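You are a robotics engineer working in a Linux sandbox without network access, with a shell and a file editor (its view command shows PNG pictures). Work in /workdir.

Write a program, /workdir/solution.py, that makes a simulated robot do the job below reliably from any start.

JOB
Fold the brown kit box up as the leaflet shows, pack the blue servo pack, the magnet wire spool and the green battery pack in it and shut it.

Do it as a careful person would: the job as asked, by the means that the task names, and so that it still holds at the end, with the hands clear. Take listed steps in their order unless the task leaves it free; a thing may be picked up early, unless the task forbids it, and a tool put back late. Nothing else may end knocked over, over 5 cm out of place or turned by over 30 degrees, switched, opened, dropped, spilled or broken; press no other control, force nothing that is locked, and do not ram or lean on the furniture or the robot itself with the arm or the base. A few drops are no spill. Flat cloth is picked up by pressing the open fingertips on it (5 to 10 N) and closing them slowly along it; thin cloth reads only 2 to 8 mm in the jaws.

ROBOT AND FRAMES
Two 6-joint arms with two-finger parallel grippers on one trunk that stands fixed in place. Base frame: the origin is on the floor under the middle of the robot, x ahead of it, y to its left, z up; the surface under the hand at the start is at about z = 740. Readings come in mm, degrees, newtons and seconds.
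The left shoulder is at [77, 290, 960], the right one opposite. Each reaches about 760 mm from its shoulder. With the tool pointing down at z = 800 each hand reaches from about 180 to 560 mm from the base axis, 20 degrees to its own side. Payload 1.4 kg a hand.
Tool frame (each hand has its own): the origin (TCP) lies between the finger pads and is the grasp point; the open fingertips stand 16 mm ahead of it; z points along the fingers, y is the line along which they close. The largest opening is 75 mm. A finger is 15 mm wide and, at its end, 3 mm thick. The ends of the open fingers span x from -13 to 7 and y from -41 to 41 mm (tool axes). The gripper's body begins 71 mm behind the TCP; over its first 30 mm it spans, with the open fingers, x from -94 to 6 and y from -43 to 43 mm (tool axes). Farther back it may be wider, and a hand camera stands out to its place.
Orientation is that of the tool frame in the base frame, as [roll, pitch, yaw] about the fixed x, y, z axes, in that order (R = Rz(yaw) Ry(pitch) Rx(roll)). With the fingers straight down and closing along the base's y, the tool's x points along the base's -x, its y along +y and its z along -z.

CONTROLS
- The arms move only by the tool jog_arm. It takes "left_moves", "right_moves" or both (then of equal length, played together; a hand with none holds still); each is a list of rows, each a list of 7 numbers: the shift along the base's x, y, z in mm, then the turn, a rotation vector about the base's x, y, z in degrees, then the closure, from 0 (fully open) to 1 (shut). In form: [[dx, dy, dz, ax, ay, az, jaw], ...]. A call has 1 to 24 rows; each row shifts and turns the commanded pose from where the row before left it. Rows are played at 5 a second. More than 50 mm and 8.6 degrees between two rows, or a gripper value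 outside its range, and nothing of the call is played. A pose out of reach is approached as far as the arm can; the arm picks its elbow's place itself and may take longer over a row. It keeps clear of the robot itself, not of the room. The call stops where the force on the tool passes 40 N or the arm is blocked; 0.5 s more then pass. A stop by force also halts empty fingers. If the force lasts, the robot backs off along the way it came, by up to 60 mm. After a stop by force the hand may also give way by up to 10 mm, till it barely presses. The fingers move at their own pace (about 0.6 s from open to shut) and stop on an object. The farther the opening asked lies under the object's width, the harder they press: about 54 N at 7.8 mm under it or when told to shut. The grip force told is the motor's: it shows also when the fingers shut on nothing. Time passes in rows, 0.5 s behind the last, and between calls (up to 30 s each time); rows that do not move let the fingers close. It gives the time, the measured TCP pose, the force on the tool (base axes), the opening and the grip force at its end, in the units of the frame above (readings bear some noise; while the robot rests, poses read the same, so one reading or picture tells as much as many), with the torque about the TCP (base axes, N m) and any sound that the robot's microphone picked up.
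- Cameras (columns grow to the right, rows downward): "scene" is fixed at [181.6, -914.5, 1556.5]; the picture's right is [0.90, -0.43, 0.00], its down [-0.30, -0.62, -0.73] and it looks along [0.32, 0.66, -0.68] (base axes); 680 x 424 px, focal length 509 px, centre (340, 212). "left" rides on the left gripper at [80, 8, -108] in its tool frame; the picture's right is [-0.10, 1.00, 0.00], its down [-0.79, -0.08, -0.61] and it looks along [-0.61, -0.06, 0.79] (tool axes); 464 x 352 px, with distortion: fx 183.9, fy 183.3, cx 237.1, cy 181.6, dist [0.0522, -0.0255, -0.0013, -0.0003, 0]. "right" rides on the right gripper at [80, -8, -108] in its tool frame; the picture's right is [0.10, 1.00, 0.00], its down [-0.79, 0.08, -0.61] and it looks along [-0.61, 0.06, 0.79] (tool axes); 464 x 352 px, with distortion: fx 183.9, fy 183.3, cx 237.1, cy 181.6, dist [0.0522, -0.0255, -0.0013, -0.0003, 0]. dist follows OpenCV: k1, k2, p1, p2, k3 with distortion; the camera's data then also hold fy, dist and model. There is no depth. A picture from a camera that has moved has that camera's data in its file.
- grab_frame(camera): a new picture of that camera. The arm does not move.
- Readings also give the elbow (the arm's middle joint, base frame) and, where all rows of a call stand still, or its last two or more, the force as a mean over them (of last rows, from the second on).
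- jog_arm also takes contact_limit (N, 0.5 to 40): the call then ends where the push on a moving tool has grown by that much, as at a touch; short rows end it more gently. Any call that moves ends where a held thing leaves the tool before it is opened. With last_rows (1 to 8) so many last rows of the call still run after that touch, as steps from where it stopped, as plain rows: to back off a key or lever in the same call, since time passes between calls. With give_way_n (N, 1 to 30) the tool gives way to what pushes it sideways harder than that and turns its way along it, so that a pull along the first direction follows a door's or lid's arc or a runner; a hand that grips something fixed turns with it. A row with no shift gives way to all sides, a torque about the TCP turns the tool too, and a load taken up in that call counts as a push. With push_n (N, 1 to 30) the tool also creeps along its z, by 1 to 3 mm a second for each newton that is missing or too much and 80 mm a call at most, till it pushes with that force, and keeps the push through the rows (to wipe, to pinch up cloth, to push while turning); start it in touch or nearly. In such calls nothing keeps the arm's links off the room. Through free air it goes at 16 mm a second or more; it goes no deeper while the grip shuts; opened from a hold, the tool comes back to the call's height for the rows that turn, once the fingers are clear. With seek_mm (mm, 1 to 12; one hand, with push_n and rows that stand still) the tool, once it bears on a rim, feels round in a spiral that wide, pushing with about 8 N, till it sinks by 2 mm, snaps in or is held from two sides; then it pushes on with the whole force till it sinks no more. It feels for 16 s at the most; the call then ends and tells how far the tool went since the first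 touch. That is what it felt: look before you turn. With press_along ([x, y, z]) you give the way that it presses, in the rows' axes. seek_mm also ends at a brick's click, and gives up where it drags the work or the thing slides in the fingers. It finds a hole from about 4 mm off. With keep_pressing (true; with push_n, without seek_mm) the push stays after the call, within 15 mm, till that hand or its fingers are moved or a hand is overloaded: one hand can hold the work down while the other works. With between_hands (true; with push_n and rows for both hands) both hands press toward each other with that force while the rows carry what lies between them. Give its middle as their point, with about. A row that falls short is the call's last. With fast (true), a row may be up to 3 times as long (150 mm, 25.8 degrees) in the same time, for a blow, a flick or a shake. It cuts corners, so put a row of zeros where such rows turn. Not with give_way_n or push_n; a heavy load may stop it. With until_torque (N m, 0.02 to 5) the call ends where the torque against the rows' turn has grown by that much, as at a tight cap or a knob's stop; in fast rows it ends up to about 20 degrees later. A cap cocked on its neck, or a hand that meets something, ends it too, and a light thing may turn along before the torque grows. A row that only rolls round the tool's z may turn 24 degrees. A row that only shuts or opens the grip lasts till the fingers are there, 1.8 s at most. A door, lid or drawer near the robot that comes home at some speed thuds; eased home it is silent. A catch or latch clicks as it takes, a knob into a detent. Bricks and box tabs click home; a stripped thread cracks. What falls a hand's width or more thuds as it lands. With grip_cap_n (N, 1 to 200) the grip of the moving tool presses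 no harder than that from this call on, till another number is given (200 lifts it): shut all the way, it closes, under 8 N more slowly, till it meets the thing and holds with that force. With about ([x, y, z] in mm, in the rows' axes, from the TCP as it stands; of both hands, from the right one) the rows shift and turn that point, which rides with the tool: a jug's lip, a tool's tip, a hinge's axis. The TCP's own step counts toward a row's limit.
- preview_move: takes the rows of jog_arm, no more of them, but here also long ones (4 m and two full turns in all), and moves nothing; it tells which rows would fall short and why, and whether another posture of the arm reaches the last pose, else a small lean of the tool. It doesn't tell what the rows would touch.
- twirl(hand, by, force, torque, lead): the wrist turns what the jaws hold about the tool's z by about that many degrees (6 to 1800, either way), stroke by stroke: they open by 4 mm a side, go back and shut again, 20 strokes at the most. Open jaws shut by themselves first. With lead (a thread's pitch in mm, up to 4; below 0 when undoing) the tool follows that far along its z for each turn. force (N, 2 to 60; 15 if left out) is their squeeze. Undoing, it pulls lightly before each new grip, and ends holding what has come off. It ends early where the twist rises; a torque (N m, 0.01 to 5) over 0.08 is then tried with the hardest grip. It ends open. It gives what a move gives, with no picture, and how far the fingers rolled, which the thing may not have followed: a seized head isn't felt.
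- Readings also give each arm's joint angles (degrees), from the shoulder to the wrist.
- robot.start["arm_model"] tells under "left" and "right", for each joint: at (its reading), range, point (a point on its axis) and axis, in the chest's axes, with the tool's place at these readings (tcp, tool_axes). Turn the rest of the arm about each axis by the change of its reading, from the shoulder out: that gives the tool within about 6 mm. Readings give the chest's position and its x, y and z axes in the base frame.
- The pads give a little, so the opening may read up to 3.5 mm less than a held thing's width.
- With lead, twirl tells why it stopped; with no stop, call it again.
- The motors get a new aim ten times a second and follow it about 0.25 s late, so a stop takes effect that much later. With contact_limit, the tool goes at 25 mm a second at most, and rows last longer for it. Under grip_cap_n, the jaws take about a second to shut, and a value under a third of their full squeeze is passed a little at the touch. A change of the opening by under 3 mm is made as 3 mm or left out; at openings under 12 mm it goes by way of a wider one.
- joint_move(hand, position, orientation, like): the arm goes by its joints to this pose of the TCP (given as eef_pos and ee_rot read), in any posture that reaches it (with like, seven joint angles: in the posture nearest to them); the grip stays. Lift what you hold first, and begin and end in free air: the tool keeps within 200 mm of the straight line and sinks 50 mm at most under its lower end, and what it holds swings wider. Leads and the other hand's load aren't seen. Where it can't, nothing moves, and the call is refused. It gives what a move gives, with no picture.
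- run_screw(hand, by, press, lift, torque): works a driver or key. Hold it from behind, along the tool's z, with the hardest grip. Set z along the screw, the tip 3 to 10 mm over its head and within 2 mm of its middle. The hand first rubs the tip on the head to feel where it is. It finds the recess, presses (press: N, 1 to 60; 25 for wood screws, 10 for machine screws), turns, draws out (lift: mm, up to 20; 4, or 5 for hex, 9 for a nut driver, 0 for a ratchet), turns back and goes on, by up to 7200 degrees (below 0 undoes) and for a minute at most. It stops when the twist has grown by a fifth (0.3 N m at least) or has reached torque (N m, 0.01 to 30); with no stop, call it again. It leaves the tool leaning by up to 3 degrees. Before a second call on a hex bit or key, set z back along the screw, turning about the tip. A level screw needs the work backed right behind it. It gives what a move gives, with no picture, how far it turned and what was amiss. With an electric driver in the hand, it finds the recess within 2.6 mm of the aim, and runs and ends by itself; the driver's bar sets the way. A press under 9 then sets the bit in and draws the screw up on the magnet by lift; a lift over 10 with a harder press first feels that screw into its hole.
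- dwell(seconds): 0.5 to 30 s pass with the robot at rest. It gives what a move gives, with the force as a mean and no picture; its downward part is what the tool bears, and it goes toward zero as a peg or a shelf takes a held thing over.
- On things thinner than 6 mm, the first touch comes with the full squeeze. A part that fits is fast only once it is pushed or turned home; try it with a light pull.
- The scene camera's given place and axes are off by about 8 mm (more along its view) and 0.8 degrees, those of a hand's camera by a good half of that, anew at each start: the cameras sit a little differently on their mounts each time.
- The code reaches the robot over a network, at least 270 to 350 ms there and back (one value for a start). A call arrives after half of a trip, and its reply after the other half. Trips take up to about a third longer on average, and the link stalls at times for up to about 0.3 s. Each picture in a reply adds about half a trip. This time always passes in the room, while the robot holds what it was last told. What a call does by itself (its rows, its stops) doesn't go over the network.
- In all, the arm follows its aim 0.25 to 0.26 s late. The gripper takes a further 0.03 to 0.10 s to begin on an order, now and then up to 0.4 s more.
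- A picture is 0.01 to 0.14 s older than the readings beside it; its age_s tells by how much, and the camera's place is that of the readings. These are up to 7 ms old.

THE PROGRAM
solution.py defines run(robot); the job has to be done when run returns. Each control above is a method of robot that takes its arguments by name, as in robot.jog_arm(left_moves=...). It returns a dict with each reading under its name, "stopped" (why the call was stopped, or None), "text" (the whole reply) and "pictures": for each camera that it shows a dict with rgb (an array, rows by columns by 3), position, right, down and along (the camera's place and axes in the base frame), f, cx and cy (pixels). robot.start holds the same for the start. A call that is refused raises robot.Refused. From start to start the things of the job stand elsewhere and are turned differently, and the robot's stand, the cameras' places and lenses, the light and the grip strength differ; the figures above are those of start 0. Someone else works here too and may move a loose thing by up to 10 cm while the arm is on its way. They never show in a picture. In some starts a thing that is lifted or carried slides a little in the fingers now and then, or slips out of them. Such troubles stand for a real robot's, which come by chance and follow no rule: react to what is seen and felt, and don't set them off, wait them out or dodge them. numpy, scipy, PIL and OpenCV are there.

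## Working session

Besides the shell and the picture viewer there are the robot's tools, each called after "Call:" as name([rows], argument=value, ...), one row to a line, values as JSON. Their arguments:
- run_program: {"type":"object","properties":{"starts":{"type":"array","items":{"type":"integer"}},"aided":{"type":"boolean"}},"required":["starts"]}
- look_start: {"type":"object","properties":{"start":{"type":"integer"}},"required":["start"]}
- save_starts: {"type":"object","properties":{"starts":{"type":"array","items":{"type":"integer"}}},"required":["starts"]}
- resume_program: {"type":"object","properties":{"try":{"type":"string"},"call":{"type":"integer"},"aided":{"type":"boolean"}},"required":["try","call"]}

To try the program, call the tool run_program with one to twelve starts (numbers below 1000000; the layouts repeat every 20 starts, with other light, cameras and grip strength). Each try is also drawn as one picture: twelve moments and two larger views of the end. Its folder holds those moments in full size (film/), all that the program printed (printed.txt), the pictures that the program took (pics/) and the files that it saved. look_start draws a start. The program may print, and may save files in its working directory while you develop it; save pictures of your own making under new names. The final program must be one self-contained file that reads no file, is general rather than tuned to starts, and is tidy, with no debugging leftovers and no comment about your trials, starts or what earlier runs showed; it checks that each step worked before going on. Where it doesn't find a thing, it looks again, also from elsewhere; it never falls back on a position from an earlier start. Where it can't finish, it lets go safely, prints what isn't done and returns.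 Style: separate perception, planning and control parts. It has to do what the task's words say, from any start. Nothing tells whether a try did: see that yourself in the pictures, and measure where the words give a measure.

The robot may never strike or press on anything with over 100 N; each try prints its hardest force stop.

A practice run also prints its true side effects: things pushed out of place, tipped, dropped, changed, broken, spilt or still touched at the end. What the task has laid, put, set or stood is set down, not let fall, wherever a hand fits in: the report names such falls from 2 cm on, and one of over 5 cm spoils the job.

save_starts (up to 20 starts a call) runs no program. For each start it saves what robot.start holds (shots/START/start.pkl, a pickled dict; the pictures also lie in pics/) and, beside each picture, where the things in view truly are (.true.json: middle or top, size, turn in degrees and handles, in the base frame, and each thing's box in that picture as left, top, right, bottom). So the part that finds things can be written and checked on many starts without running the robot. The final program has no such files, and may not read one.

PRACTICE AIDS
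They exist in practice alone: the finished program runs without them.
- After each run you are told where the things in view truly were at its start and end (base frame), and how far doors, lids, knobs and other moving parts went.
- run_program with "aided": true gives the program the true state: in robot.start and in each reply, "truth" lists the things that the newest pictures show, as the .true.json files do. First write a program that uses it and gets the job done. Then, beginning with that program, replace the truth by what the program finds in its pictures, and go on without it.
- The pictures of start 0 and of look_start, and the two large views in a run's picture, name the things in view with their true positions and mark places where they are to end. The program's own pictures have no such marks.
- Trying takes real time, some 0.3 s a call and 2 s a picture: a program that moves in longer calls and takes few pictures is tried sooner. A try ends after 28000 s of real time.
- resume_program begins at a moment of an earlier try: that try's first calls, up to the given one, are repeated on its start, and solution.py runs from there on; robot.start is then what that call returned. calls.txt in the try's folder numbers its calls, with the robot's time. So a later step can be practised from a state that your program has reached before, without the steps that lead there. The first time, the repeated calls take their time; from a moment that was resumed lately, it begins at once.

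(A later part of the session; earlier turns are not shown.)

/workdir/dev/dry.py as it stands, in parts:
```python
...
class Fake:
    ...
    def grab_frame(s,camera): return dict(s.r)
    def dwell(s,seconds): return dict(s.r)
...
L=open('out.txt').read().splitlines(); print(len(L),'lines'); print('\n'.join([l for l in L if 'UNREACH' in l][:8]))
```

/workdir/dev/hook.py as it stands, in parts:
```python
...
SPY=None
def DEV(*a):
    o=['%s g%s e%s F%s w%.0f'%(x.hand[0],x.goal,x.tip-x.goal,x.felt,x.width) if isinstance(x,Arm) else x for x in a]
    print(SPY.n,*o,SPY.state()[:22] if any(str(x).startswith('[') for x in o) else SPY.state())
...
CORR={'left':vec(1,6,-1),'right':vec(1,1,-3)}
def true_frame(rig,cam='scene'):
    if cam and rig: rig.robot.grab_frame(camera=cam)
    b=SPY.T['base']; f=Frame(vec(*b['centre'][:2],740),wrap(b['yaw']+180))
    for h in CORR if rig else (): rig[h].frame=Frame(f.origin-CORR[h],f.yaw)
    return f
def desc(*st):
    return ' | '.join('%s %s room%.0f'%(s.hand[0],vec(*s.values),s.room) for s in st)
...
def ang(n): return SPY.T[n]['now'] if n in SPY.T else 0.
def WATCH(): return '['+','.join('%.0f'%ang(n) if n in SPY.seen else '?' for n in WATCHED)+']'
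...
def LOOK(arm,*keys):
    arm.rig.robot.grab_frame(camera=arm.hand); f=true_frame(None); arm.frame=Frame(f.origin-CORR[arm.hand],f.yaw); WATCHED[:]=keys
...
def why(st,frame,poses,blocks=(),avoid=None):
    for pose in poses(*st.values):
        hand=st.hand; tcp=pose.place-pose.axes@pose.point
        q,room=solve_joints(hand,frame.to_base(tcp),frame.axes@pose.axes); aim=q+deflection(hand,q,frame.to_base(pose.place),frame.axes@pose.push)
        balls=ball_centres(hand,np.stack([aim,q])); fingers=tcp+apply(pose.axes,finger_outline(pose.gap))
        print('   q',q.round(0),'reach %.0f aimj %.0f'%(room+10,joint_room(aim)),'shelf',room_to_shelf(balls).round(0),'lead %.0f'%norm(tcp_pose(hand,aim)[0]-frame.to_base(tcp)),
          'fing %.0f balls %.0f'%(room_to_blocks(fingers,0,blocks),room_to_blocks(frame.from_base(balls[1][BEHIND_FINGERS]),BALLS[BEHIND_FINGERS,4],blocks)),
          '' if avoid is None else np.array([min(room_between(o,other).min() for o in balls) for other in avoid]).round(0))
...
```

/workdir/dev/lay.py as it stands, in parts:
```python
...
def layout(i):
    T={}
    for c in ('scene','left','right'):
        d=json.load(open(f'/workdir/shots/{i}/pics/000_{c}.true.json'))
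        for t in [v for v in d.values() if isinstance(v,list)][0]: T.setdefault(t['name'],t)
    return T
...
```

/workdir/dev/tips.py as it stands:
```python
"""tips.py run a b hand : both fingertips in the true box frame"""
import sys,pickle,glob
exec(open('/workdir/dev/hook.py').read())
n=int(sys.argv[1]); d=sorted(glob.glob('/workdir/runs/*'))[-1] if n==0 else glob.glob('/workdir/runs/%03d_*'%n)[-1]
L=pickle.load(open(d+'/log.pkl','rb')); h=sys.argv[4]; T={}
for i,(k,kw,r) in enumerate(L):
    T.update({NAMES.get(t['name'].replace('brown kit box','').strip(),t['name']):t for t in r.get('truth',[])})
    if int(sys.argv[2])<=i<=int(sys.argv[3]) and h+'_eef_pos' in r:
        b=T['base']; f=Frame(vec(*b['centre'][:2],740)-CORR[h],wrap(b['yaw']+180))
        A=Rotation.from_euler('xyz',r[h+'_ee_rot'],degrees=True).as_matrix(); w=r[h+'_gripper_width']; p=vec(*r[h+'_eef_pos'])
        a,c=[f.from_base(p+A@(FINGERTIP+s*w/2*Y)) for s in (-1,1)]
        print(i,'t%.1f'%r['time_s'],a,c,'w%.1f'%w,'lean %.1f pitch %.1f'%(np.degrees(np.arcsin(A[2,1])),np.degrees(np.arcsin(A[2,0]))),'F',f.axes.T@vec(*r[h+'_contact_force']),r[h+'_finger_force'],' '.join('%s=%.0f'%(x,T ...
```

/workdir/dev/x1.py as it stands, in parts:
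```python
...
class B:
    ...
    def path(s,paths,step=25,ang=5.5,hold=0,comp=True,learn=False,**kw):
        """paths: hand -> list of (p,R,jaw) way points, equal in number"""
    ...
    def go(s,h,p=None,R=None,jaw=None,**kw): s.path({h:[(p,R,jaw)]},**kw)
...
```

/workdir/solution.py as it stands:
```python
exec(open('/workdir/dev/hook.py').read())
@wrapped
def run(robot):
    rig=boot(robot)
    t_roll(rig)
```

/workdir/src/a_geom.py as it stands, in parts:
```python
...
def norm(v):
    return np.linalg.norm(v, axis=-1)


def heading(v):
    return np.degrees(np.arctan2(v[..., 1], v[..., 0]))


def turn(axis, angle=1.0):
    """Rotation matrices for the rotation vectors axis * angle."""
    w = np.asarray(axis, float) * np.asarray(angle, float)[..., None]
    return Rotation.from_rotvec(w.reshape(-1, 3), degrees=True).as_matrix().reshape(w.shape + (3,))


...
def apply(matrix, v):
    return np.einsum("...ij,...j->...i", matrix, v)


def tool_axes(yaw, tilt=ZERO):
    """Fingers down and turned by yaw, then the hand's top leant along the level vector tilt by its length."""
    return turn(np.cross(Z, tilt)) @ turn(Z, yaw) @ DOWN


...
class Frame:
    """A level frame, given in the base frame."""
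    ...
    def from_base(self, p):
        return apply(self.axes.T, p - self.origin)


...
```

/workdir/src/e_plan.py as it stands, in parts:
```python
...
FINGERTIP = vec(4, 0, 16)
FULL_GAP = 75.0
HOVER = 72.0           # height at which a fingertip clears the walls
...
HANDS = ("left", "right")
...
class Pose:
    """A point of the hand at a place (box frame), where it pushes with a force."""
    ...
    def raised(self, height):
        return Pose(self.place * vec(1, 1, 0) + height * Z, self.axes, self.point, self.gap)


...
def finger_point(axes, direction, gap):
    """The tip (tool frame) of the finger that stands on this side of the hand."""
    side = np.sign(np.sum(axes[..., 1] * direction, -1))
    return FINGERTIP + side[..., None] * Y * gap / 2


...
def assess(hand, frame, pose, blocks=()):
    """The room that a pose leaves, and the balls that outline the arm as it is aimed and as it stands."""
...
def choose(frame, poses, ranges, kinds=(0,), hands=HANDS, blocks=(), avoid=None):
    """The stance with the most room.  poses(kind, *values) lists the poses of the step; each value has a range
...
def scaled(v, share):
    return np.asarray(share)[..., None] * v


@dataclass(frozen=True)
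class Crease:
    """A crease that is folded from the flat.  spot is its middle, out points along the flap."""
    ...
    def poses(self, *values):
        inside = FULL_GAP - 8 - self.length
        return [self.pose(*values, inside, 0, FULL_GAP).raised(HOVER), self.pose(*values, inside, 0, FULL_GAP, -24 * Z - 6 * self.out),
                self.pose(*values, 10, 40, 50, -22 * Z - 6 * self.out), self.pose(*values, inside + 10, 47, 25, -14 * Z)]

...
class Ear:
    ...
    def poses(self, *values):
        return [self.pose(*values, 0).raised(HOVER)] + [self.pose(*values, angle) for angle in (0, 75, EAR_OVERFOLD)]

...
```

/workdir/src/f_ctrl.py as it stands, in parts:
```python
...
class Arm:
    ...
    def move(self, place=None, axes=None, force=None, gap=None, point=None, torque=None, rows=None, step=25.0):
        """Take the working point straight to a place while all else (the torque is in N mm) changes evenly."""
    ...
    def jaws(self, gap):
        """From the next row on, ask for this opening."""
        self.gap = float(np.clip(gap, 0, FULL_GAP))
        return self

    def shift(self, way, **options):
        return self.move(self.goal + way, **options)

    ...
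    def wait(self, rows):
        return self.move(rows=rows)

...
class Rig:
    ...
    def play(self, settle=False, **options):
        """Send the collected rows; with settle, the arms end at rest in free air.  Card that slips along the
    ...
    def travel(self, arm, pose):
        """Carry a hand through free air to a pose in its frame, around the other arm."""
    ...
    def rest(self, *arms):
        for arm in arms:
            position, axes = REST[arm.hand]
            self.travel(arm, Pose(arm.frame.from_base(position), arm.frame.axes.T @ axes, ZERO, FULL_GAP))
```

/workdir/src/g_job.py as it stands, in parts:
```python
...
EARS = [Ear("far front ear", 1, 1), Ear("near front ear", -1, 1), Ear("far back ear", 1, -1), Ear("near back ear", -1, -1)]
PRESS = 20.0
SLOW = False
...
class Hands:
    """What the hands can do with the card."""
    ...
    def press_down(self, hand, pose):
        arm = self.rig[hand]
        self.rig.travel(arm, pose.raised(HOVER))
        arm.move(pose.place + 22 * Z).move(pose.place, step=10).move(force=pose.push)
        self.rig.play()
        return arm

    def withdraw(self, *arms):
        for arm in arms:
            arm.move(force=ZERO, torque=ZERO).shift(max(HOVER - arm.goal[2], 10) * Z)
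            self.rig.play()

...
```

```bash
cd /workdir; ./o; python dev/tips.py 0 12 32 left fw wt iw ffe nfe fs
```

```text
roll l [ 0.   0.1 -0.3] room24 | r [  0.  -16.5  -3.   83.8 -11.8 -27.3] room20
10 roll l g[  0.1 126.5   0.7] e[-3.8  1.5  0.3] F[0.9 4.7 0.9] w75 [1,61,17,78,81,81,81] B(373,68,741)-2/0 iw=1
11 45 extra 1.5 l g[ 0.1 99.3 20.6] e[-2.8 16.6 -8. ] F[-0.7  8.9 -2.9] w75 [23,61,17,78,81,81,81] B(373,68,741)-2/0 iw=1
12 62 extra 2.3 l g[ 0.1 90.2 28.1] e[-2.3  5.8 -0.4] F[-0.8  7.1 -2. ] w75 [54,61,17,80,81,79,81] B(373,68,741)-2/0 iw=1
13 74 extra 2.2 l g[ 0.1 84.3 30.8] e[-1.9 -0.6  1.4] F[-0.2  5.7 -3. ] w75 [76,61,16,89,86,78,79] B(373,68,741)-2/0 iw=1
15 1 l g[ 0.1 83.  30. ] e[-2.1 -6.1  4.4] F[-0.4  2.6  3.8] w54 1.0 [91,55,15,106,104,79,81] B(373,68,741)-2/0 wt=5
16 1.5 l g[ 0.1 82.  29.5] e[-1.4 -6.8  5.3] F[-0.1  5.6  2. ] w51 0.6 [92,55,22,108,106,81,82] B(373,68,741)-2/0 wt=5
17 2 l g[ 0.1 81.  29. ] e[-1.2 -5.9  6.5] F[-4.2  5.7  6.6] w47 0.1 [92,58,30,108,106,84,84] B(373,68,741)-2/0 wt=5
18 2.5 l g[ 0.1 79.5 28. ] e[-1.1 -5.4 11.1] F[-4.1  7.8 11.1] w42 9.2 [91,55,42,106,106,85,85] B(373,68,741)-2/0 wt=5
19 3 l g[ 0.1 78.  27. ] e[-1.1 -4.7 13.6] F[-3.1  7.8 13.4] w37 8.8 [91,38,73,102,102,86,86] B(373,68,741)-2/0 wt=3
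20 3.5 l g[ 0.1 77.2 23.5] e[-0.9 -1.7 -3.4] F[0.6 2.3 4.4] w31 2.2 [90,94,49,90,90,90,90] B(373,68,741)-2/0 iw=4
21 NOTE [('stopped in row 3 (left hand)', 'the held thing left the tool; the commanded pose is now the measured one')]
22 4 l g[ 0.1 76.5 20. ] e[-1.4  0.1 -2.2] F[1.7 2.1 4.5] w25 2.5 [90,97,56,90,90,90,90] B(373,68,741)-2/0 iw=5
23 5 l g[ 0.1 76.  10. ] e[-1.4  0.9  5.6] F[-1.3  1.3  7. ] w24 2.8 [90,97,60,90,90,90,90] B(373,68,741)-2/0 iw=6
24 5.3 l g[ 0.1 76.   9.7] e[-1.   0.3  6.5] F[3.6 0.  2.8] w20 13.3 [89,94,67,90,90,90,90] B(373,67,741)-2/0 iw=6
25 5.6 l g[ 0.1 76.   9.4] e[-0.5  0.8  6.6] F[ 5.  -0.6  3.7] w16 7.0 [89,78,90,90,90,89,89] B(373,67,741)-3/0 iw=9
26 6 l g[ 0.1 76.   9. ] e[-0.   2.4  7.2] F[ 4.6 -3.   3.2] w12 30.7 [90,70,105,90,90,89,89] B(374,69,742)-2/1 iw=1
27 shut l g[ 0.1 76.   9. ] e[-0.1  2.6  7.1] F[ 2.6 -2.3  3.1] w12 51.6 [90,70,105,90,90,89,89] B(374,69,743)-1/1 iw=1
29 upright l g[ 0.1 76.  10. ] e[-0.6 -5.3  5.8] F[-3.5  2.7  5.7] w9 [90,70,109,90,90,89,89] B(373,62,741)-3/0 iw=1
30 NOTE [('heard', 'click, click')]
30 released [90,81,98,90,90,89,89] B(373,62,742)-3/0 wt=8
34 rolled B(373,62,742)-3/0 flap=90 nfe=90 wt=81 fw=90 iw=98 nwing=71 fwing=78
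end None
12 t741.9 [-1.1 35.6 71.9] [-2.2 96.1 27.7] w74.9 lean -36.2 pitch 0.6 F [-0.8  7.1 -2. ] 2.0 fw=54 wt=61 iw=17 ffe=80 nfe=81 fs=79
13 t743.3 [-1.  24.  77.4] [-1.8 83.7 32.2] w74.9 lean -37.1 pitch 0.6 F [-0.2  5.7 -3. ] 2.3 fw=76 wt=61 iw=16 ffe=89 nfe=86 fs=78
15 t745.6 [-1.9 34.9 68.3] [-2.1 76.9 34.4] w54.0 lean -38.9 pitch 0.3 F [-0.4  2.6  3.8] 1.0 fw=91 wt=55 iw=15 ffe=106 nfe=104 fs=79
16 t747.1 [-1.4 32.1 61.3] [-1.4 75.6 34.5] w51.0 lean -31.6 pitch 0.3 F [-0.1  5.6  2. ] 0.6 fw=92 wt=55 iw=22 ffe=108 nfe=106 fs=81
17 t748.6 [-1.1 32.1 53.4] [-1.1 75.6 35.3] w47.1 lean -22.5 pitch 0.4 F [-4.2  5.7  6.6] 0.1 fw=92 wt=58 iw=30 ffe=108 nfe=106 fs=84
18 t750.0 [-1.1 33.9 48.4] [-1.1 74.8 38.9] w42.0 lean -13.1 pitch 0.6 F [-4.1  7.8 11.1] 9.2 fw=91 wt=55 iw=42 ffe=106 nfe=106 fs=85
19 t751.5 [-1.1 37.5 42.3] [-1.  74.2 40.6] w36.7 lean -2.6 pitch 0.3 F [-3.1  7.8 13.4] 8.8 fw=91 wt=38 iw=73 ffe=102 nfe=102 fs=86
20 t753.4 [-0.8 44.9 20.3] [-0.8 75.8 20.1] w30.9 lean -0.4 pitch -0.4 F [0.6 2.3 4.4] 2.2 fw=90 wt=94 iw=49 ffe=90 nfe=90 fs=90
21 t755.3 [-0.8 52.2 19.8] [-0.9 77.2 20. ] w25.0 lean 0.4 pitch -0.3 F [-0.3  0.2  0.4] 1.8 fw=90 wt=97 iw=55 ffe=90 nfe=90 fs=90
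22 t756.4 [-1.3 51.1 17.8] [-1.3 76.1 17.8] w25.0 lean 0.1 pitch -0.4 F [1.7 2.1 4.5] 2.5 fw=90 wt=97 iw=56 ffe=90 nfe=90 fs=90
23 t758.3 [-1.3 53.  15.5] [-1.3 76.7 15.6] w23.7 lean 0.2 pitch -0.3 F [-1.3  1.3  7. ] 2.8 fw=90 wt=97 iw=60 ffe=90 nfe=90 fs=90
24 t760.2 [-0.8 57.3 17.1] [-0.9 77.8 16.1] w20.5 lean -2.7 pitch 0.0 F [3.6 0.  2.8] 13.3 fw=89 wt=94 iw=67 ffe=90 nfe=90 fs=90
25 t762.0 [-1.6 62.4 17.6] [-1.8 78.2 15.9] w15.9 lean -6.1 pitch -0.1 F [ 5.  -0.5  3.7] 7.0 fw=89 wt=78 iw=90 ffe=90 nfe=90 fs=89
26 t763.7 [-0.8 67.  17.8] [-1.  78.9 15.9] w12.0 lean -8.8 pitch -0.4 F [ 4.6 -3.   3.2] 30.7 fw=90 wt=70 iw=105 ffe=90 nfe=90 fs=89
27 t765.0 [ 0.4 67.4 17.7] [ 0.4 78.9 15.9] w11.7 lean -8.8 pitch -0.4 F [ 2.5 -2.4  3.1] 51.6 fw=90 wt=70 iw=105 ffe=90 nfe=90 fs=89
29 t766.9 [-2.  67.5 16. ] [-2.  76.9 15.8] w9.4 lean -1.6 pitch 0.0 F [-3.5  2.6  5.7] 51.7 fw=90 wt=70 iw=109 ffe=90 nfe=90 fs=89
30 t769.8 [ 1.7 63.6 69.4] [ 1.4 87.1 69.3] w23.5 lean -0.4 pitch -0.7 F [ 0.1  0.4 -1.5] 0.0 fw=90 wt=81 iw=98 ffe=90 nfe=90 fs=89
31 t772.7 [-104.4  245.4  166.5] [-108.4  320.2  166.5] w74.9 lean -0.0 pitch 0.5 F [3.1 0.8 0.6] 0.1 fw=90 wt=81 iw=98 ffe=90 nfe=90 fs=89
32 t774.8 [-104.5  245.3  166.5] [-108.5  320.1  166.5] w74.9 lean -0.0 pitch 0.6 F [3.4 1.  0.8] 0.0 fw=90 wt=81 iw=98 ffe=90 nfe=90 fs=89
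```

```bash
cd /workdir; python - <<'E'
p='src/e_plan.py'; s=open(p).read()
new='''class Lid:
    """The back wall and the lid.  angle is the sum of their folds; the back wall stops at a right angle."""

    @staticmethod
    def radial(angle):
        return vec(0, -cos(angle), sin(angle))

    @staticmethod
    def normal(angle):
        return vec(0, sin(angle), cos(angle))

    def corner(self, angle):
        wall = min(max(angle - 8, 0.8 * angle), 90)
        return vec(0, -74.5, CARD / 2) + 49.2 * self.radial(wall) + 139 * self.radial(angle)

    def lifting(self, values, angle, gap=0.0):
        """The standing flap between the jaws."""
        facing, slide = values
        axes = turn(-X, min(angle, 32)) @ tool_axes(facing)
        return Pose(self.corner(angle) + 16 * self.normal(angle) + scaled(X, slide), axes, FINGERTIP, gap, 1.0 * self.normal(angle) * (angle > 0))

    def pushing(self, values, angle, clear=0.0, gap=FULL_GAP):
        """The lid's front corner between the open jaws, with the hind finger on its outside."""
        facing, slide = values
        lean = np.interp(angle, (52, 90), (-38, 0))
        overlap = np.interp(angle, (100, 160), (25, 58))
        axes = turn(-X, lean) @ tool_axes(facing)
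        place = self.corner(angle) - overlap * self.radial(max(angle, 52)) - (CARD / 2 + clear) * self.normal(max(angle, 52))
        return Pose(place + scaled(X, slide), axes, finger_point(axes, -Y, gap), gap, 1.5 * self.normal(angle) * (clear == 0))

    def plan(self, frame, poses):
        return choose(frame, lambda *values: poses(values), [(-35, 0, 35, 4)], (0, 180), ["right"])


def front_grip(facing, slide, lean, gap=0.0, force=None):
    """The rolled front wall between the jaws."""
    return Pose(vec(0, 71.2, 26) + scaled(X, slide), turn(Y, lean) @ tool_axes(facing), FINGERTIP, gap, force)


@dataclass(frozen=True)
class Hold:'''
s=s.replace('@dataclass(frozen=True)\nclass Hold:',new); open(p,'w').write(s)
open('dev/hook.py','a').write('''
def t_lid1(rig):
    H=Hands(rig); f=true_frame(rig,None); lid=Lid(); L,R=rig['left'],rig['right']
    st=lid.plan(f,lambda v:[lid.lifting(v,0),lid.lifting(v,50),lid.pushing(v,20,15),lid.pushing(v,110)]); print(desc(st)); v=st.values
    g=lambda *a: front_grip(0,np.array(0.),np.array(0.),*a)
    rig.travel(L,g(40).raised(HOVER)); L.go(g(40),step=15); rig.play(); L.jaws(0).wait(3).move(force=-8*Z); rig.play(grip_cap_n=20)
    rig.travel(R,lid.lifting(v,0,36).raised(HOVER)); LOOK(R,'bw','lid','flap','fwing','nwing','fbe','nbe')
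    R.go(lid.lifting(v,0,36),step=15).jaws(0).wait(5); rig.play(grip_cap_n=15); DEV('grip',R,WATCH())
    for a in range(5,55,5):
        R.go(lid.lifting(v,a),rows=1)
        if a%25==0: rig.play(); DEV(a,R,WATCH())
    for a in range(45,19,-5): R.go(lid.lifting(v,a),force=ZERO,rows=1)
    R.jaws(50).wait(3).shift(45*lid.normal(20)); rig.play(grip_cap_n=200); DEV('let go',R,WATCH())
    a=ang('bw')+ang('lid'); p=lid.pushing(v,a,20)
    R.go(p.raised(p.place[2]+70)).go(p); rig.play(); DEV('behind',R,WATCH()); rig.robot.grab_frame(camera='right')
    for k,a in enumerate(np.arange(a,116,5)):
        R.go(lid.pushing(v,a),rows=1)
        if k%5==4: rig.play(); DEV(a,R,WATCH())
    R.wait(2); rig.play(); DEV(a,R,WATCH()); rig.robot.grab_frame(camera='right')
    for a in np.arange(a,50,-7): R.go(lid.pushing(v,a),force=ZERO,rows=1)
    R.go(lid.pushing(v,52,15)).shift(60*Z); rig.play(); DEV('released',R,WATCH()); true_frame(rig)
    L.move(force=ZERO).shift(vec(-15,-60,0),step=10).move(force=-8*Z); rig.play(); true_frame(rig); DEV('dragged',L)
    t_lid2(rig)
def t_lid2(rig):
    H=Hands(rig); f=true_frame(rig,None); lid=Lid(); L,R=rig['left'],rig['right']
    st=lid.plan(f,lambda v:[lid.pushing(v,50,15),lid.pushing(v,110),lid.pushing(v,180)]); print(desc(st)); v=st.values
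    a=ang('bw')+ang('lid'); p=lid.pushing(v,a,20)
    rig.travel(R,p.raised(p.place[2]+60)); LOOK(R,'bw','lid','flap','fwing','nwing','fbe','nbe'); R.go(p)
    for a in np.arange(a,116,5): R.go(lid.pushing(v,a),rows=1)
    rig.play(); DEV(a,R,WATCH())
    L.move(force=ZERO).jaws(30).wait(2).shift(vec(0,0,35)).shift(vec(0,80,20)); rig.play(grip_cap_n=200); rig.rest(L); DEV('left gone',R,WATCH())
    for a0 in (130,145,155,161):
        for a in np.linspace(a,a0,4)[1:]: R.go(lid.pushing(v,a),rows=1)
        rig.play(); DEV(a,R,WATCH())
    rig.robot.grab_frame(camera='right')
    R.go(lid.pushing(v,161,0,57),rows=3); rig.play(); DEV('flap in',R,WATCH()); rig.robot.grab_frame(camera='right')
    for a in (164,167,170): R.go(lid.pushing(v,a,0,59),rows=2); rig.play(); DEV(a,R,WATCH())
    R.go(lid.pushing(v,170),rows=2)
    for a in (175,180): R.go(lid.pushing(v,a),rows=2); rig.play(); DEV(a,R,WATCH())
    R.move(force=-10*Z).wait(3); rig.play(); DEV('pressed',R,WATCH()); rig.robot.grab_frame(camera='right')
    R.move(force=ZERO).shift(70*Z); rig.play(); DEV('off',R,WATCH()); rig.robot.grab_frame(camera='right')
    rig.rest(R); rig.robot.dwell(seconds=5); true_frame(rig); DEV('end',WATCH())
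''')
E
sed -i 's/t_roll/t_lid1/' solution.py; python dev/dry.py; cat /tmp/dry/out.txt | cut -c1-150 | head -8; tail -3 /tmp/dry/out.txt; tail -3 runs/049_start15/calls.txt | cut -c1-100
```

```text
17 lines

r [  0.  -33.3] room-2
11 grip r g[ -33.3 -262.7   17.4] e[-5.8 -1.2 -4.8] F[-0.5  0.1 -1.4] w0 [-0,0,0,0,0,?,0] B(370,62,741)1/0 
12 25 r g[ -33.3 -239.9   91.4] e[-4.  -0.9  0.6] F[-0.5  0.1 -1.4] w0 [-0,0,0,0,0,?,0] B(370,62,741)1/0 
13 50 r g[ -33.3 -188.2  151. ] e[-5.2  2.1 -0.6] F[-0.5  0.1 -1.4] w0 [-0,0,0,0,0,?,0] B(370,62,741)1/0 
14 let go r g[ -33.3 -231.5  119.8] e[-3.3  1.5  5.9] F[-0.5  0.1 -1.4] w50 [-0,0,0,0,0,?,0] B(370,62,741)1/0 
15 behind r g[ -33.3 -264.1  -31.5] e[-6.4  1.  -3.3] F[-0.5  0.1 -1.4] w75 [-0,0,0,0,0,?,0] B(370,62,741)1/0 
17 20.0 r g[ -33.3 -238.1   41.9] e[-0.2  3.8  8.7] F[-0.5  0.1 -1.4] w75 [-0,0,0,0,0,?,0] B(370,62,741)1/0 
18 45.0 r g[ -33.3 -197.8  108.7] e[-1.4  5.   9.3] F[-0.5  0.1 -1.4] w75 [-0,0,0,0,0,?,0] B(370,62,741)1/0 
30 115.0 r g[-35. -31. 147.] e[-2.8  5.1 -1. ] F[-0.5  0.1 -1.4] w75 [-0,0,0,0,0,?,0] B(370,62,741)1/0 
ABORT Stopped('the left hand finds no way to its place')
end 0.0
358 774.8 s jog_arm
359 778.7 s jog_arm
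360 779.1 s grab_frame
```

```bash
cd /workdir; cat > /tmp/w.py <<'E'
exec(open('/workdir/dev/hook.py').read())
lid=Lid()
f=Frame(vec(373,62,740),-3)
P=lambda *v:[lid.lifting(v,0),lid.lifting(v,50),lid.pushing(v,20,15),lid.pushing(v,70),lid.pushing(v,90),lid.pushing(v,115)]
st=lid.plan(f,lambda v:P(*v)); print(desc(st)); 
g=front_grip(0,np.array(0.),np.array(0.)); b=assess('left',f,g)[1]
why(st,f,P,avoid=[b])
f=Frame(vec(358,0,740),-3)
P=lambda *v:[lid.pushing(v,50,15),lid.pushing(v,90),lid.pushing(v,115),lid.pushing(v,150),lid.pushing(v,180)]
st=lid.plan(f,lambda v:P(*v)); print(desc(st)); b=assess('left',f,g)[1]
why(st,f,P,avoid=[b])
E
python /tmp/w.py
```

```text
r [  0.  -30.9] room-5
   q [ 17.  30. 118.  32.  -0.  20.] reach 122 aimj 112 shelf [75. 75.] lead 0 fing 75 balls 187 [204.]
   q [40. 44. 69. 91. 23. 47.] reach 5 aimj -5 shelf [157. 157.] lead 2 fing 329 balls 369 [32.]
   q [  5.  26. 125.  23. -38.  10.] reach 109 aimj 99 shelf [77. 77.] lead 0 fing 90 balls 159 [186.]
   q [ 31.  21.  96.  51. -16.  36.] reach 83 aimj 75 shelf [176. 174.] lead 8 fing 336 balls 431 [83.]
   q [44. 44. 57. 79. -0. 47.] reach 29 aimj 21 shelf [170. 169.] lead 8 fing 368 balls 480 [5.]
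   q [48. 59. 34. 87. -0. 51.] reach 12 aimj 4 shelf [137. 137.] lead 7 fing 334 balls 446 [-36.]
r [ 0. -0.] room27
   q [  3.  18. 114.  43. -38.   8.] reach 99 aimj 89 shelf [140. 140.] lead 0 fing 246 balls 316 [135.]
   q [36. 36. 71. 73. -0. 39.] reach 40 aimj 32 shelf [184. 184.] lead 8 fing 368 balls 480 [-13.]
   q [41. 46. 59. 76. -0. 44.] reach 34 aimj 27 shelf [166. 166.] lead 7 fing 334 balls 446 [-24.]
   q [44. 53. 56. 70. -0. 47.] reach 45 aimj 37 shelf [142. 144.] lead 5 fing 230 balls 342 [-47.]
   q [44. 57. 59. 64. -0. 47.] reach 50 aimj 50 shelf [117. 119.] lead 5 fing 144 balls 256 [-65.]
```

```bash
cd /workdir; cat dev/lay.py; python - <<'E'
import sys; sys.path.insert(0,'dev')
from lay import layout
import numpy as np
for i in range(20):
    L=layout(i)
    b=L['brown kit box']
    s='%2d box %s %4.0f |'%(i,np.round(b['centre'][:2]),(b['yaw']+360)%360-180)
    for n in ('blue servo pack','magnet wire spool','green battery pack'):
        t=L.get(n); s+=' %s %4.0f'%(np.round(t['centre'][:2]),(t['yaw']+90)%180-90) if t else ' ?'
    r=L.get('red t-shirt'); s+=' red %s'%(r['centre'][:2] if r else None)
    print(s)
print(list(L))
E
```

```text
import json,glob,numpy as np
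def layout(i):
    T={}
    for c in ('scene','left','right'):
        d=json.load(open(f'/workdir/shots/{i}/pics/000_{c}.true.json'))
        for t in [v for v in d.values() if isinstance(v,list)][0]: T.setdefault(t['name'],t)
    return T
if __name__=='__main__':
  for i in range(20):
    T=layout(i); f=lambda n,y=True:('%4d %4d'%tuple(T[n]['centre'][:2])+(' %4d'%T[n].get('yaw',0) if y else '')) if n in T else '   -    -'+('    -' if y else '')
    b=T['brown kit box']
    print('%2d'%i,'box %d %4d %3d'%(*b['centre'][:2],b['yaw']%360-180),'| B',f('blue servo pack'),'S',f('magnet wire spool',0),'G',f('green battery pack'),'| blue',f('folded blue t-shirt',0),'red',f('red t-shirt',0),'grn',f('green t-shirt',0),'tray',f('blue tray',0),[k for k in T if not any(w in k for w in ('box','pack','spool','shirt','tray'))])
 0 box [306.  16.]  -14 | [556. 111.]   74 [542.  10.]   63 [ 519. -115.]   67 red None
 1 box [305.  -3.]  -23 | [550.  15.]   24 [555. -72.]   -3 [ 516. -204.]  -10 red [295.0, 301.0]
 2 box [353.  72.]   30 | [559. 133.]  -86 [580.   9.]    0 [ 586. -106.]   71 red [345.0, 402.0]
 3 box [342.  32.]  -25 | [526. 123.]  -23 [520.  -8.]   78 [ 545. -137.]  -77 red None
 4 box [281. -13.]    3 | [539.  60.]  -81 [549. -86.]   32 [ 519. -194.]   89 red [295.0, 301.0]
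 5 box [342.  29.]   -8 | [600. 102.]   59 [595. -20.]  -27 [ 569. -163.]  -26 red [345.0, 352.0]
 6 box [327. -20.]    3 | [599.  72.]  -62 [586. -22.]  -71 [ 574. -161.]   86 red [345.0, 301.0]
 7 box [335.  -9.]    5 | [527.  30.]  -89 [554. -98.]  -24 [ 541. -191.]  -15 red None
 8 box [340. 105.]    4 | [556. 125.]  -79 [507.   4.]   -4 [ 524. -105.]   -7 red [295.0, 402.0]
 9 box [501. 121.]  -14 | [664. 133.]   77 [665.  46.]  -12 [ 646. -105.]  -50 red [395.0, 401.0]
10 box [447.   5.]   -6 | [627.  33.]  -22 [ 649. -117.]  -42 [ 626. -201.]  -70 red [395.0, 302.0]
11 box [336. 100.]    2 | [577. 175.]  -81 [606.  42.]   34 [553. -61.]   89 red None
12 box [298.  78.]   35 | [551. 172.]   88 [535.  24.]  -67 [ 553. -116.]  -57 red None
13 box [409.  86.]   -2 | [617.  93.]   72 [667. -18.]   49 [ 644. -118.]   41 red [395.0, 402.0]
14 box [295. 120.]   27 | [567. 214.]   23 [536.  88.]  -60 [537. -61.]   72 red None
15 box [370.  62.]    1 | [599. 108.]   80 [598. -19.]   16 [ 564. -115.]   63 red None
16 box [397. 133.]    1 | [580. 218.]   77 [603. 122.]   67 [595. -56.]  -14 red [345.0, 452.0]
17 box [336.  55.]    4 | [580. 123.]   -4 [584.  33.]    9 [589. -62.]   88 red [345.0, 402.0]
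18 box [295. -95.]   19 | [525.  -1.]  -90 [ 513. -101.]  -90 [ 550. -216.]  -48 red None
19 box [361. 141.]   19 | [616. 181.]   58 [566.  89.]   81 [576.   8.]  -69 red None
['brown kit box', 'blue servo pack', 'brown kit box inside', 'magnet wire spool', 'green battery pack', 'brown kit box right back ear', 'brown kit box right lid wing', 'brown kit box right side', 'brown kit box back wall', 'brown kit box lid', 'brown kit box wall top', 'brown kit box inner wall', 'brown kit box front wall', 'brown kit box right front ear', 'brown kit box lid flap', 'brown kit box left front ear']
```

```bash
cd /workdir; python - <<'E'
p='src/e_plan.py'; s=open(p).read()
s=s.replace('''        lean = np.interp(angle, (52, 90), (-38, 0))
        overlap = np.interp(angle, (100, 160), (25, 58))''','''        lean = np.interp(angle, (52, 110, 155), (-38, -30, 0))
        overlap = np.interp(angle, (110, 160), (25, 58))''')
s=s.replace("axes = turn(-X, min(angle, 32)) @ tool_axes(facing)","axes = turn(-X, min(angle, 28)) @ tool_axes(facing)")
new='''@dataclass(frozen=True)
class Part:
    """A thing to be packed: its length, width and height, and its place and heading in the box."""
    name: str
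    size: tuple
    berth: tuple
    round: bool = False

    def pose(self, place, yaw, lean, gap):
        """The jaws across the width of the part, which lies at this place and heading."""
        return Pose(place + 4 * Z, tool_axes(yaw) @ turn(Y, -lean), FINGERTIP, gap)

    def in_box(self, facing, lean, gap):
        return self.pose(vec(*self.berth[:2], CARD), self.berth[2] + facing, lean, gap)


def front_grip('''
s=s.replace('def front_grip(',new); open(p,'w').write(s)
p='src/g_job.py'; s=open(p).read()
s=s.replace("PRESS = 20.0",'''PARTS = [Part("green battery pack", (60, 32, 22), (40, 0, 90)), Part("blue servo pack", (66, 44, 24), (-30, -30, 0)),
         Part("magnet wire spool", (48, 48, 23), (-22, 28, 90), True)]
PRESS = 20.0''')
open(p,'w').write(s)
E
cat > /tmp/w.py <<'E'
exec(open('/workdir/dev/hook.py').read())
sys.path.insert(0,'/workdir/dev')
from lay import layout
BL=[(82,85,-75,75,50),(-85,-82,-75,75,50),(-85,85,66,76,53),(25,85,-82,-70,49),(-85,-25,-82,-70,49),(-82,82,-130,-95,75),(-82,82,-165,-125,125),(-82,82,-195,-150,175)]
# pick options
for i in range(20):
    L=layout(i); s='%2d'%i
    for part in PARTS:
        t=L[part.name]; c=vec(*t['centre'][:2],0)
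        for hand in HANDS:
            best=None
            for lean in (0,10,20,25,30,35,40,45,50,-10,-20,-30):
                yaws=np.arange(0,360,15.) if part.round else t['yaw']+vec(0,180)
                p=part.pose(c+0*yaws[:,None],yaws,np.array(float(lean)),60)
                r=np.minimum(assess(hand,BASE,p)[0],assess(hand,BASE,p.raised(40))[0])
                if r.max()>14 and (best is None or abs(lean)<abs(best)): best=lean
            s+=' %3s'%best if best is not None else '   -'
        s+=' |'
    print(s)
# place options
for xy in ((360,0),(400,0),(400,80),(340,-40)):
  f=Frame(vec(*xy,740),0)
  for part in PARTS:
    for hand in HANDS:
        s=''
        for lean in (-20,0,10,20,30,40):
            yaws=np.arange(0,360,15.) if part.round else vec(0,180)
            p=part.in_box(yaws,np.array(float(lean)),part.size[1]+8); p.place=p.place+0*yaws[:,None]
            s+=' %4.0f'%np.minimum(assess(hand,f,p,BL)[0],assess(hand,f,p.raised(70),BL)[0]).max()
        print(xy,part.name[:5],hand[0],s)
E
python /tmp/w.py
```

```text
 0   -  10 |   -  45 |  20 -20 |
 1   -   0 |  30  25 |  35 -10 |
 2   -  25 |   0   - |  30  30 |
 3  50   0 |  10   - | -10 -10 |
 4   -   0 |  20   - |  35   0 |
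 5  50  20 |   -  50 |  35  30 |
 6   -   0 |  30   - |  35  30 |
 7   -  10 |  20  30 |  35   0 |
 8  35  10 |  20   - |   0 -10 |
 9   -   - |   -   - |  40  50 |
10   -   - |  35   - |   -  35 |
11  50 -10 |   0   - |  30  40 |
12  40   0 |   0   - |  20  25 |
13   -  35 |   -   - |  50  45 |
14   -  20 |  10   - |   0  35 |
15   -  20 |   -   - |  35  30 |
16  40  30 |   0   - | -20  50 |
17   - -30 |  20   - |  25  35 |
18   -   0 |  25  25 |  30   0 |
19  30   - |  50   - | -10  40 |
(360, 0) green l    -6   15   20   16   15   15
(360, 0) green r   -24   22   16  -25  -39  -36
(360, 0) blue  l     1   14   14   14    8   -0
(360, 0) blue  r    -6   14   14   14    8   -0
(360, 0) magne l    14   37   37   35   35   22
(360, 0) magne r     7   28   32   32   15   17
(400, 0) green l    -1   15   20   16   15   15
(400, 0) green r   -35   20   16  -25  -39  -36
(400, 0) blue  l   -10   14   14   14    8    1
(400, 0) blue  r    -6   14   14   14    8    1
(400, 0) magne l    14   37   37   35   35   22
(400, 0) magne r     5   28   32   32   15   17
(400, 80) green l    13   15   20   16   15   15
(400, 80) green r   -36  -26   -5  -25  -39  -36
(400, 80) blue  l    -6   14   14   14    8    1
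(400, 80) blue  r    -7   14   14   14    8    1
(400, 80) magne l    14   37   37   35   35   22
(400, 80) magne r     4   22   15   32   15   17
(340, -40) green l   -19   15   20   16   15   15
(340, -40) green r    11   22   16  -25  -39  -36
(340, -40) blue  l     1   14   14    6   -9  -14
(340, -40) blue  r    -6   14   14    6   -9  -14
(340, -40) magne l    14   37   37   35   35   22
(340, -40) magne r     9   28   32   32   15   17
```

```bash
cd /workdir; python - <<'E'
p='src/e_plan.py'; s=open(p).read()
old=s[s.index("    def pose(self, place, yaw, lean, gap):"):s.index("def front_grip(")]
new='''    def span(self, facing):
        return self.size[0] if facing % 180 else self.size[1]

    def grip(self, place, yaw, lean, cross, gap):
        """The jaws astride the part.  The hand leans about the line of closing, and a little across it."""
        ahead = apply(turn(Z, yaw), -X)
        axes = turn(ahead, cross) @ tool_axes(yaw) @ turn(Y, -lean)
        tips = place - scaled(ahead, 8 * np.tan(np.radians(lean - 25))) + scaled(Z, 4 + gap / 2 * np.abs(sin(cross)))
        return Pose(tips, axes, FINGERTIP, gap)

    def taking(self, place, yaw, facing, lean, cross, spin):
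        gap = min(self.span(facing) + 24, FULL_GAP)
        return self.grip(place, yaw + facing + spin, lean, cross, gap)

    def plan_taking(self, place, yaw, blocks, hands=HANDS, most_lean=52):
        def poses(*values):
            pose = self.taking(place, yaw, *values)
            return [pose.raised(HOVER), pose]

        spin = 180 if self.round else 6
        ranges = [(-25, 0, most_lean, 8), (-16, 0, 16, 8), (-spin, 0, spin, 0 if self.round else 3)]
        stance = choose(BASE, poses, ranges, (0,) if self.round else (0, 180), hands, blocks)
        if stance.room < 10 and not self.round:
            lengthwise = choose(BASE, poses, ranges, (90, 270), hands, blocks)
            stance = max(stance, lengthwise, key=lambda option: option.room)
        return stance

    def laying(self, lean, facing, spin):
        return self.grip(vec(*self.berth[:2], CARD), self.berth[2] + facing + spin, lean, np.array(0.0), self.size[1] + 9)

    def plan_laying(self, frame, hand, lean, blocks):
        def poses(*values):
            pose = self.laying(lean, *values)
            return [pose.raised(HOVER), pose]

        spin = 90 if self.round else 5
        return choose(frame, poses, [(-spin, 0, spin, 4)], (0, 180), [hand], blocks)


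'''
s=s.replace(old,new); open(p,'w').write(s)
s=open('dev/hook.py').read()
s=s[:s.index('def t_lid1')]
s+='''
INBOX=[(82,85,-75,75,50),(-85,-82,-75,75,50),(-85,85,66,76,53),(25,85,-82,-70,49),(-85,-25,-82,-70,49),(-82,82,-130,-95,75),(-82,82,-165,-125,125),(-82,82,-195,-150,175)]
def t_pack(rig):
    for part in PARTS:
      for attempt in range(3):
        f=true_frame(rig); t=SPY.T[part.name]; c=vec(*t['centre'][:2],0); yaw=t['yaw']
        st=part.plan_taking(c,yaw,()); arm=rig[st.hand]; facing,lean,cross,spin=st.values
        lay=part.plan_laying(f,st.hand,lean,INBOX); print(part.name,desc(st,lay))
        box=arm.frame; arm.frame=Frame(BASE.origin-CORR[st.hand],0.); pose=part.taking(c,yaw,*st.values)
        rig.travel(arm,pose.raised(HOVER)); rig.robot.grab_frame(camera=arm.hand)
        arm.go(pose.raised(38)); rig.play(settle=True); rig.robot.grab_frame(camera=arm.hand)
        arm.go(pose,step=10).wait(1); rig.play(); DEV('down',arm,'[')
        arm.jaws(0).shift(-Z*(pose.gap-part.span(facing))/2*abs(sin(cross)),rows=4).wait(2); rig.play(grip_cap_n=25); DEV('grip',arm,'[')
        if facing%180 or lay.room<6:
            way=(SHOULDER[arm.hand]-c)*vec(1,1,0); way*=1-480/norm(way); p=part.grip(c+way,yaw+facing+spin,lean,np.array(0.),0.)
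            arm.shift(12*Z).go(p.raised(14)).go(p,step=6).wait(1); arm.jaws(pose.gap).wait(3).shift(70*Z); rig.play(); DEV('staged',arm,'['); rig.rest(arm); continue
        arm.shift(70*Z); rig.play(); arm.frame=box; p=part.laying(lean,*lay.values); gap=p.gap; p.gap=0.
        rig.travel(arm,p.raised(HOVER)); rig.robot.grab_frame(camera=arm.hand)
        arm.go(p.raised(20)).go(p,step=6).move(force=-2*Z).wait(1); rig.play(); DEV('laid',arm,'[')
        arm.move(force=ZERO).jaws(gap).wait(3).shift(70*Z); rig.play(); rig.robot.grab_frame(camera=arm.hand); rig.rest(arm)
        print(f.from_base(vec(*SPY.T[part.name]['centre'])),SPY.T[part.name]); break
def t_lid1(rig):
    H=Hands(rig); f=true_frame(rig,None); lid=Lid(); L,R=rig['left'],rig['right']
    st=lid.plan(f,lambda v:[lid.lifting(v,0),lid.lifting(v,45),lid.pushing(v,20,15),lid.pushing(v,108)]); v=st.values
    hold=Hold(vec(0,10,0),(35,25),10); h=hold.plan(f,[st],INBOX[:5]); print(desc(st,h)); H.press_down(h.hand,hold.poses(*h.values)[1])
    rig.travel(R,lid.lifting(v,0,36).raised(HOVER)); LOOK(R,'bw','lid','flap','fwing','nwing','fbe','nbe')
    R.go(lid.lifting(v,0,36),step=15).jaws(0).wait(5); rig.play(grip_cap_n=15); DEV('grip',R,WATCH())
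    for a in range(5,50,5):
        R.go(lid.lifting(v,a),rows=1)
        if a%20==5: rig.play(); DEV(a,R,WATCH())
    for a in range(40,19,-5): R.go(lid.lifting(v,a),force=ZERO,rows=1)
    R.jaws(50).wait(3).shift(45*lid.normal(20)); rig.play(grip_cap_n=200); DEV('let go',R,WATCH())
    a=max(ang('bw')+ang('lid'),18); p=lid.pushing(v,a,20)
    R.go(p.raised(p.place[2]+70)).go(p); rig.play(); DEV('behind',R,WATCH()); rig.robot.grab_frame(camera='right')
    for k,a in enumerate(np.linspace(a,108,19)):
        R.go(lid.pushing(v,a),rows=1)
        if k%5==4: rig.play(); DEV(a,R,WATCH())
    R.wait(2); rig.play(); DEV(a,R,WATCH()); rig.robot.grab_frame(camera='right')
    for a in np.arange(a,50,-7): R.go(lid.pushing(v,a),force=ZERO,rows=1)
    R.go(lid.pushing(v,52,15)).shift(70*Z); rig.play(); DEV('released',R,WATCH()); rig.rest(R); H.withdraw(L); true_frame(rig)
    g=lambda *a: front_grip(0,np.array(0.),np.array(0.),*a)
    rig.travel(L,g(40).raised(HOVER)); L.go(g(40),step=15); rig.play(); L.jaws(0).wait(4); rig.play(grip_cap_n=20)
    L.shift(vec(-25,-70,0),step=10).wait(2).jaws(30).wait(2).shift(50*Z); rig.play(); rig.rest(L); true_frame(rig); DEV('dragged',L)
def t_lid2(rig):
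    H=Hands(rig); f=true_frame(rig,None); lid=Lid(); L,R=rig['left'],rig['right']
    st=lid.plan(f,lambda v:[lid.pushing(v,50,15),lid.pushing(v,110),lid.pushing(v,180)]); print(desc(st)); v=st.values
    a=max(ang('bw')+ang('lid'),45); p=lid.pushing(v,a,20)
    rig.travel(R,p.raised(p.place[2]+60)); LOOK(R,'bw','lid','flap','fwing','nwing','fbe','nbe'); R.go(p)
    for a0 in (70,90,110,130,145,155,161):
        for a in np.linspace(a,a0,int((a0-a)/5)+2)[1:]: R.go(lid.pushing(v,a),rows=1)
        rig.play(); DEV(a,R,WATCH())
    rig.robot.grab_frame(camera='right')
    R.go(lid.pushing(v,161,0,57),rows=3); rig.play(); DEV('flap in',R,WATCH()); rig.robot.grab_frame(camera='right')
    for a in (164,167,170): R.go(lid.pushing(v,a,0,59),rows=2); rig.play(); DEV(a,R,WATCH())
    R.go(lid.pushing(v,170),rows=2)
    for a in (175,180): R.go(lid.pushing(v,a),rows=2); rig.play(); DEV(a,R,WATCH())
    R.move(force=-10*Z).wait(3); rig.play(); DEV('pressed',R,WATCH()); rig.robot.grab_frame(camera='right')
    R.move(force=ZERO).shift(70*Z); rig.play(); DEV('off',R,WATCH()); rig.robot.grab_frame(camera='right')
    rig.rest(R); rig.robot.dwell(seconds=5); true_frame(rig); DEV('end',WATCH())
'''
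open('dev/hook.py','w').write(s)
E
sed -i 's/t_lid1(rig)/t_lid1(rig); t_pack(rig); t_lid2(rig)/' solution.py; python dev/dry.py; grep -E "room|ABORT" /tmp/dry/out.txt; tail -2 /tmp/dry/out.txt
```

```text
53 lines

r [  0.  -29.6] room13 | l [ 0.  -8.4 -1.1 -3.4 23.  21.8] room21
green battery pack r [180.   18.5   1.    0.1] room27 | r [ 0.  -0.3] room-22
green battery pack r [180.   18.5   1.    0.1] room27 | r [ 0.  -0.3] room-22
green battery pack r [180.   18.5   1.    0.1] room27 | r [ 0.  -0.3] room-22
blue servo pack l [ 0.  -7.3 11.7  1. ] room24 | l [ 0.  -0.3] room13
magnet wire spool r [ 0.  32.1 -0.2 18. ] room24 | r [  0.  -36.2] room21
r [  0. -35.] room20
110 end [-0,0,0,0,0,?,0] B(370,62,741)1/0 
end 0.0
```

Call:
resume_program(try="049_start15", call=360, aided=true)

```text
start 15: the program ran to its end; ended at 964 s after 97 calls; force stops 0; side effects: none; picture: runs/050_start15/film.png
truly, at the start (base frame, mm): brown kit box middle [370.0, 62.0, 741.0], turned -179.0 degrees; blue servo pack middle [599.0, 108.0, 752.0], turned 80.0 degrees; brown kit box inside top [370.0, 60.0, 743.0], turned -179.0 degrees; magnet wire spool middle [598.0, -19.0, 751.0], turned 16.0 degrees; green battery pack middle [564.0, -115.0, 751.0], turned -117.0 degrees; brown kit box right lid wing middle [276.0, -137.0, 741.0], turned to 0.0 degrees (shut 90.0, open 0.0); brown kit box right front ear middle [259.0, 160.0, 741.0], turned to -0.0 degrees (shut 90.0, open 0.0); brown kit box front wall middle [368.0, 161.0, 741.0], turned to -0.0 degrees (shut 90.0, open 0.0); brown kit box lid middle [374.0, -132.0, 741.0], turned to 0.0 degrees (shut 90.0, open 0.0); brown kit box wall top middle [367.0, 189.0, 741.0], turned to -0.0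 degrees (shut 90.0, open 0.0); brown kit box right side middle [261.0, 59.0, 741.0], turned to -0.0 degrees (shut 90.0, open 0.0); brown kit box right back ear middle [264.0, -39.0, 741.0], turned to 0.0 degrees (shut 90.0, open 0.0); brown kit box inner wall middle [367.0, 216.0, 741.0], turned to 0.0 degrees (shut 90.0, open 0.0); brown kit box back wall middle [372.0, -38.0, 741.0], turned to -0.0 degrees (shut 90.0, open 0.0); brown kit box lid flap middle [376.0, -221.0, 741.0], turned to 0.0 degrees (shut 90.0, open 0.0); brown kit box left lid wing middle [472.0, -133.0, 741.0], turned to 0.0 degrees (shut 90.0, open 0.0)
truly, at the end (base frame, mm): brown kit box middle [339.0, 9.0, 741.0], turned 169.0 degrees; blue servo pack middle [312.0, -15.0, 755.0], turned -12.0 degrees; brown kit box inside top [338.0, 7.0, 743.0], turned 169.0 degrees; magnet wire spool middle [322.0, 41.0, 754.0], turned 25.0 degrees; green battery pack middle [374.0, 1.0, 754.0], turned -102.0 degrees; red t-shirt middle [345.0, 402.0, 775.0], its own corners (two of the hem, then the upper outer ends) [[300.0, 396.0, 743.0], [340.0, 389.0, 741.0], [391.0, 329.0, 741.0], [325.0, 503.0, 741.0]], the middle of its top edge [399.0, 416.0, 747.0], 20% lying open; brown kit box lid flap middle [291.0, -244.0, 784.0], turned to 91.1 degrees (shut 90.0, open 0.0); folded blue t-shirt middle [398.0, -350.0, 771.0], turned -88.0 degrees; folded blue t-shirt middle [400.0, -338.0, 750.0], turned -91.0 degrees; brown kit box left lid wing middle [385.0, -196.0, 772.0], turned to 78.6 degrees (shut 90.0, open 0.0); brown kit box lid middle [303.0, -180.0, 754.0], turned to 7.0 degrees (shut 90.0, open 0.0); brown kit box right lid wing middle [219.0, -165.0, 772.0], turned to 70.9 degrees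 (shut 90.0, open 0.0); blue tray middle [329.0, -570.0, 757.0], turned -90.0 degrees; brown kit box right front ear middle [298.0, 89.0, 767.0], turned to 89.6 degrees (shut 90.0, open 0.0); brown kit box wall top middle [352.0, 79.0, 791.0], turned to 82.0 degrees (shut 90.0, open 0.0); brown kit box front wall middle [353.0, 82.0, 766.0], turned to 89.5 degrees (shut 90.0, open 0.0)
truly, parts that move: brown kit box right lid wing turns from 90 (shut) to 0 (open) degrees: 0 at the start, 0 to 71 on the way, 70.9 at the end; brown kit box right front ear turns from 90 (shut) to 0 (open) degrees: -0 at the start, -0 to 106.3 on the way, 89.6 at the end; brown kit box front wall turns from 90 (shut) to 0 (open) degrees: -0 at the start, -0 to 92.3 on the way, 89.5 at the end; brown kit box lid turns from 90 (shut) to 0 (open) degrees: 0 at the start, -0.4 to 28 on the way, 7 at the end; brown kit box wall top turns from 90 (shut) to 0 (open) degrees: -0 at the start, -0 to 97.4 on the way, 82 at the end; brown kit box right side turns from 90 (shut) to 0 (open) degrees: -0 at the start, -0 to 90 on the way, 88.8 at the end; brown kit box right back ear turns from 90 (shut) to 0 (open) degrees: 0 at the start, 0 to 78 on the way, 77.9 at the end; brown kit box inner wall turns from 90 (shut) to 0 (open) degrees: 0 at the start, 0 to 109 on the way, 97.1 at the end
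```

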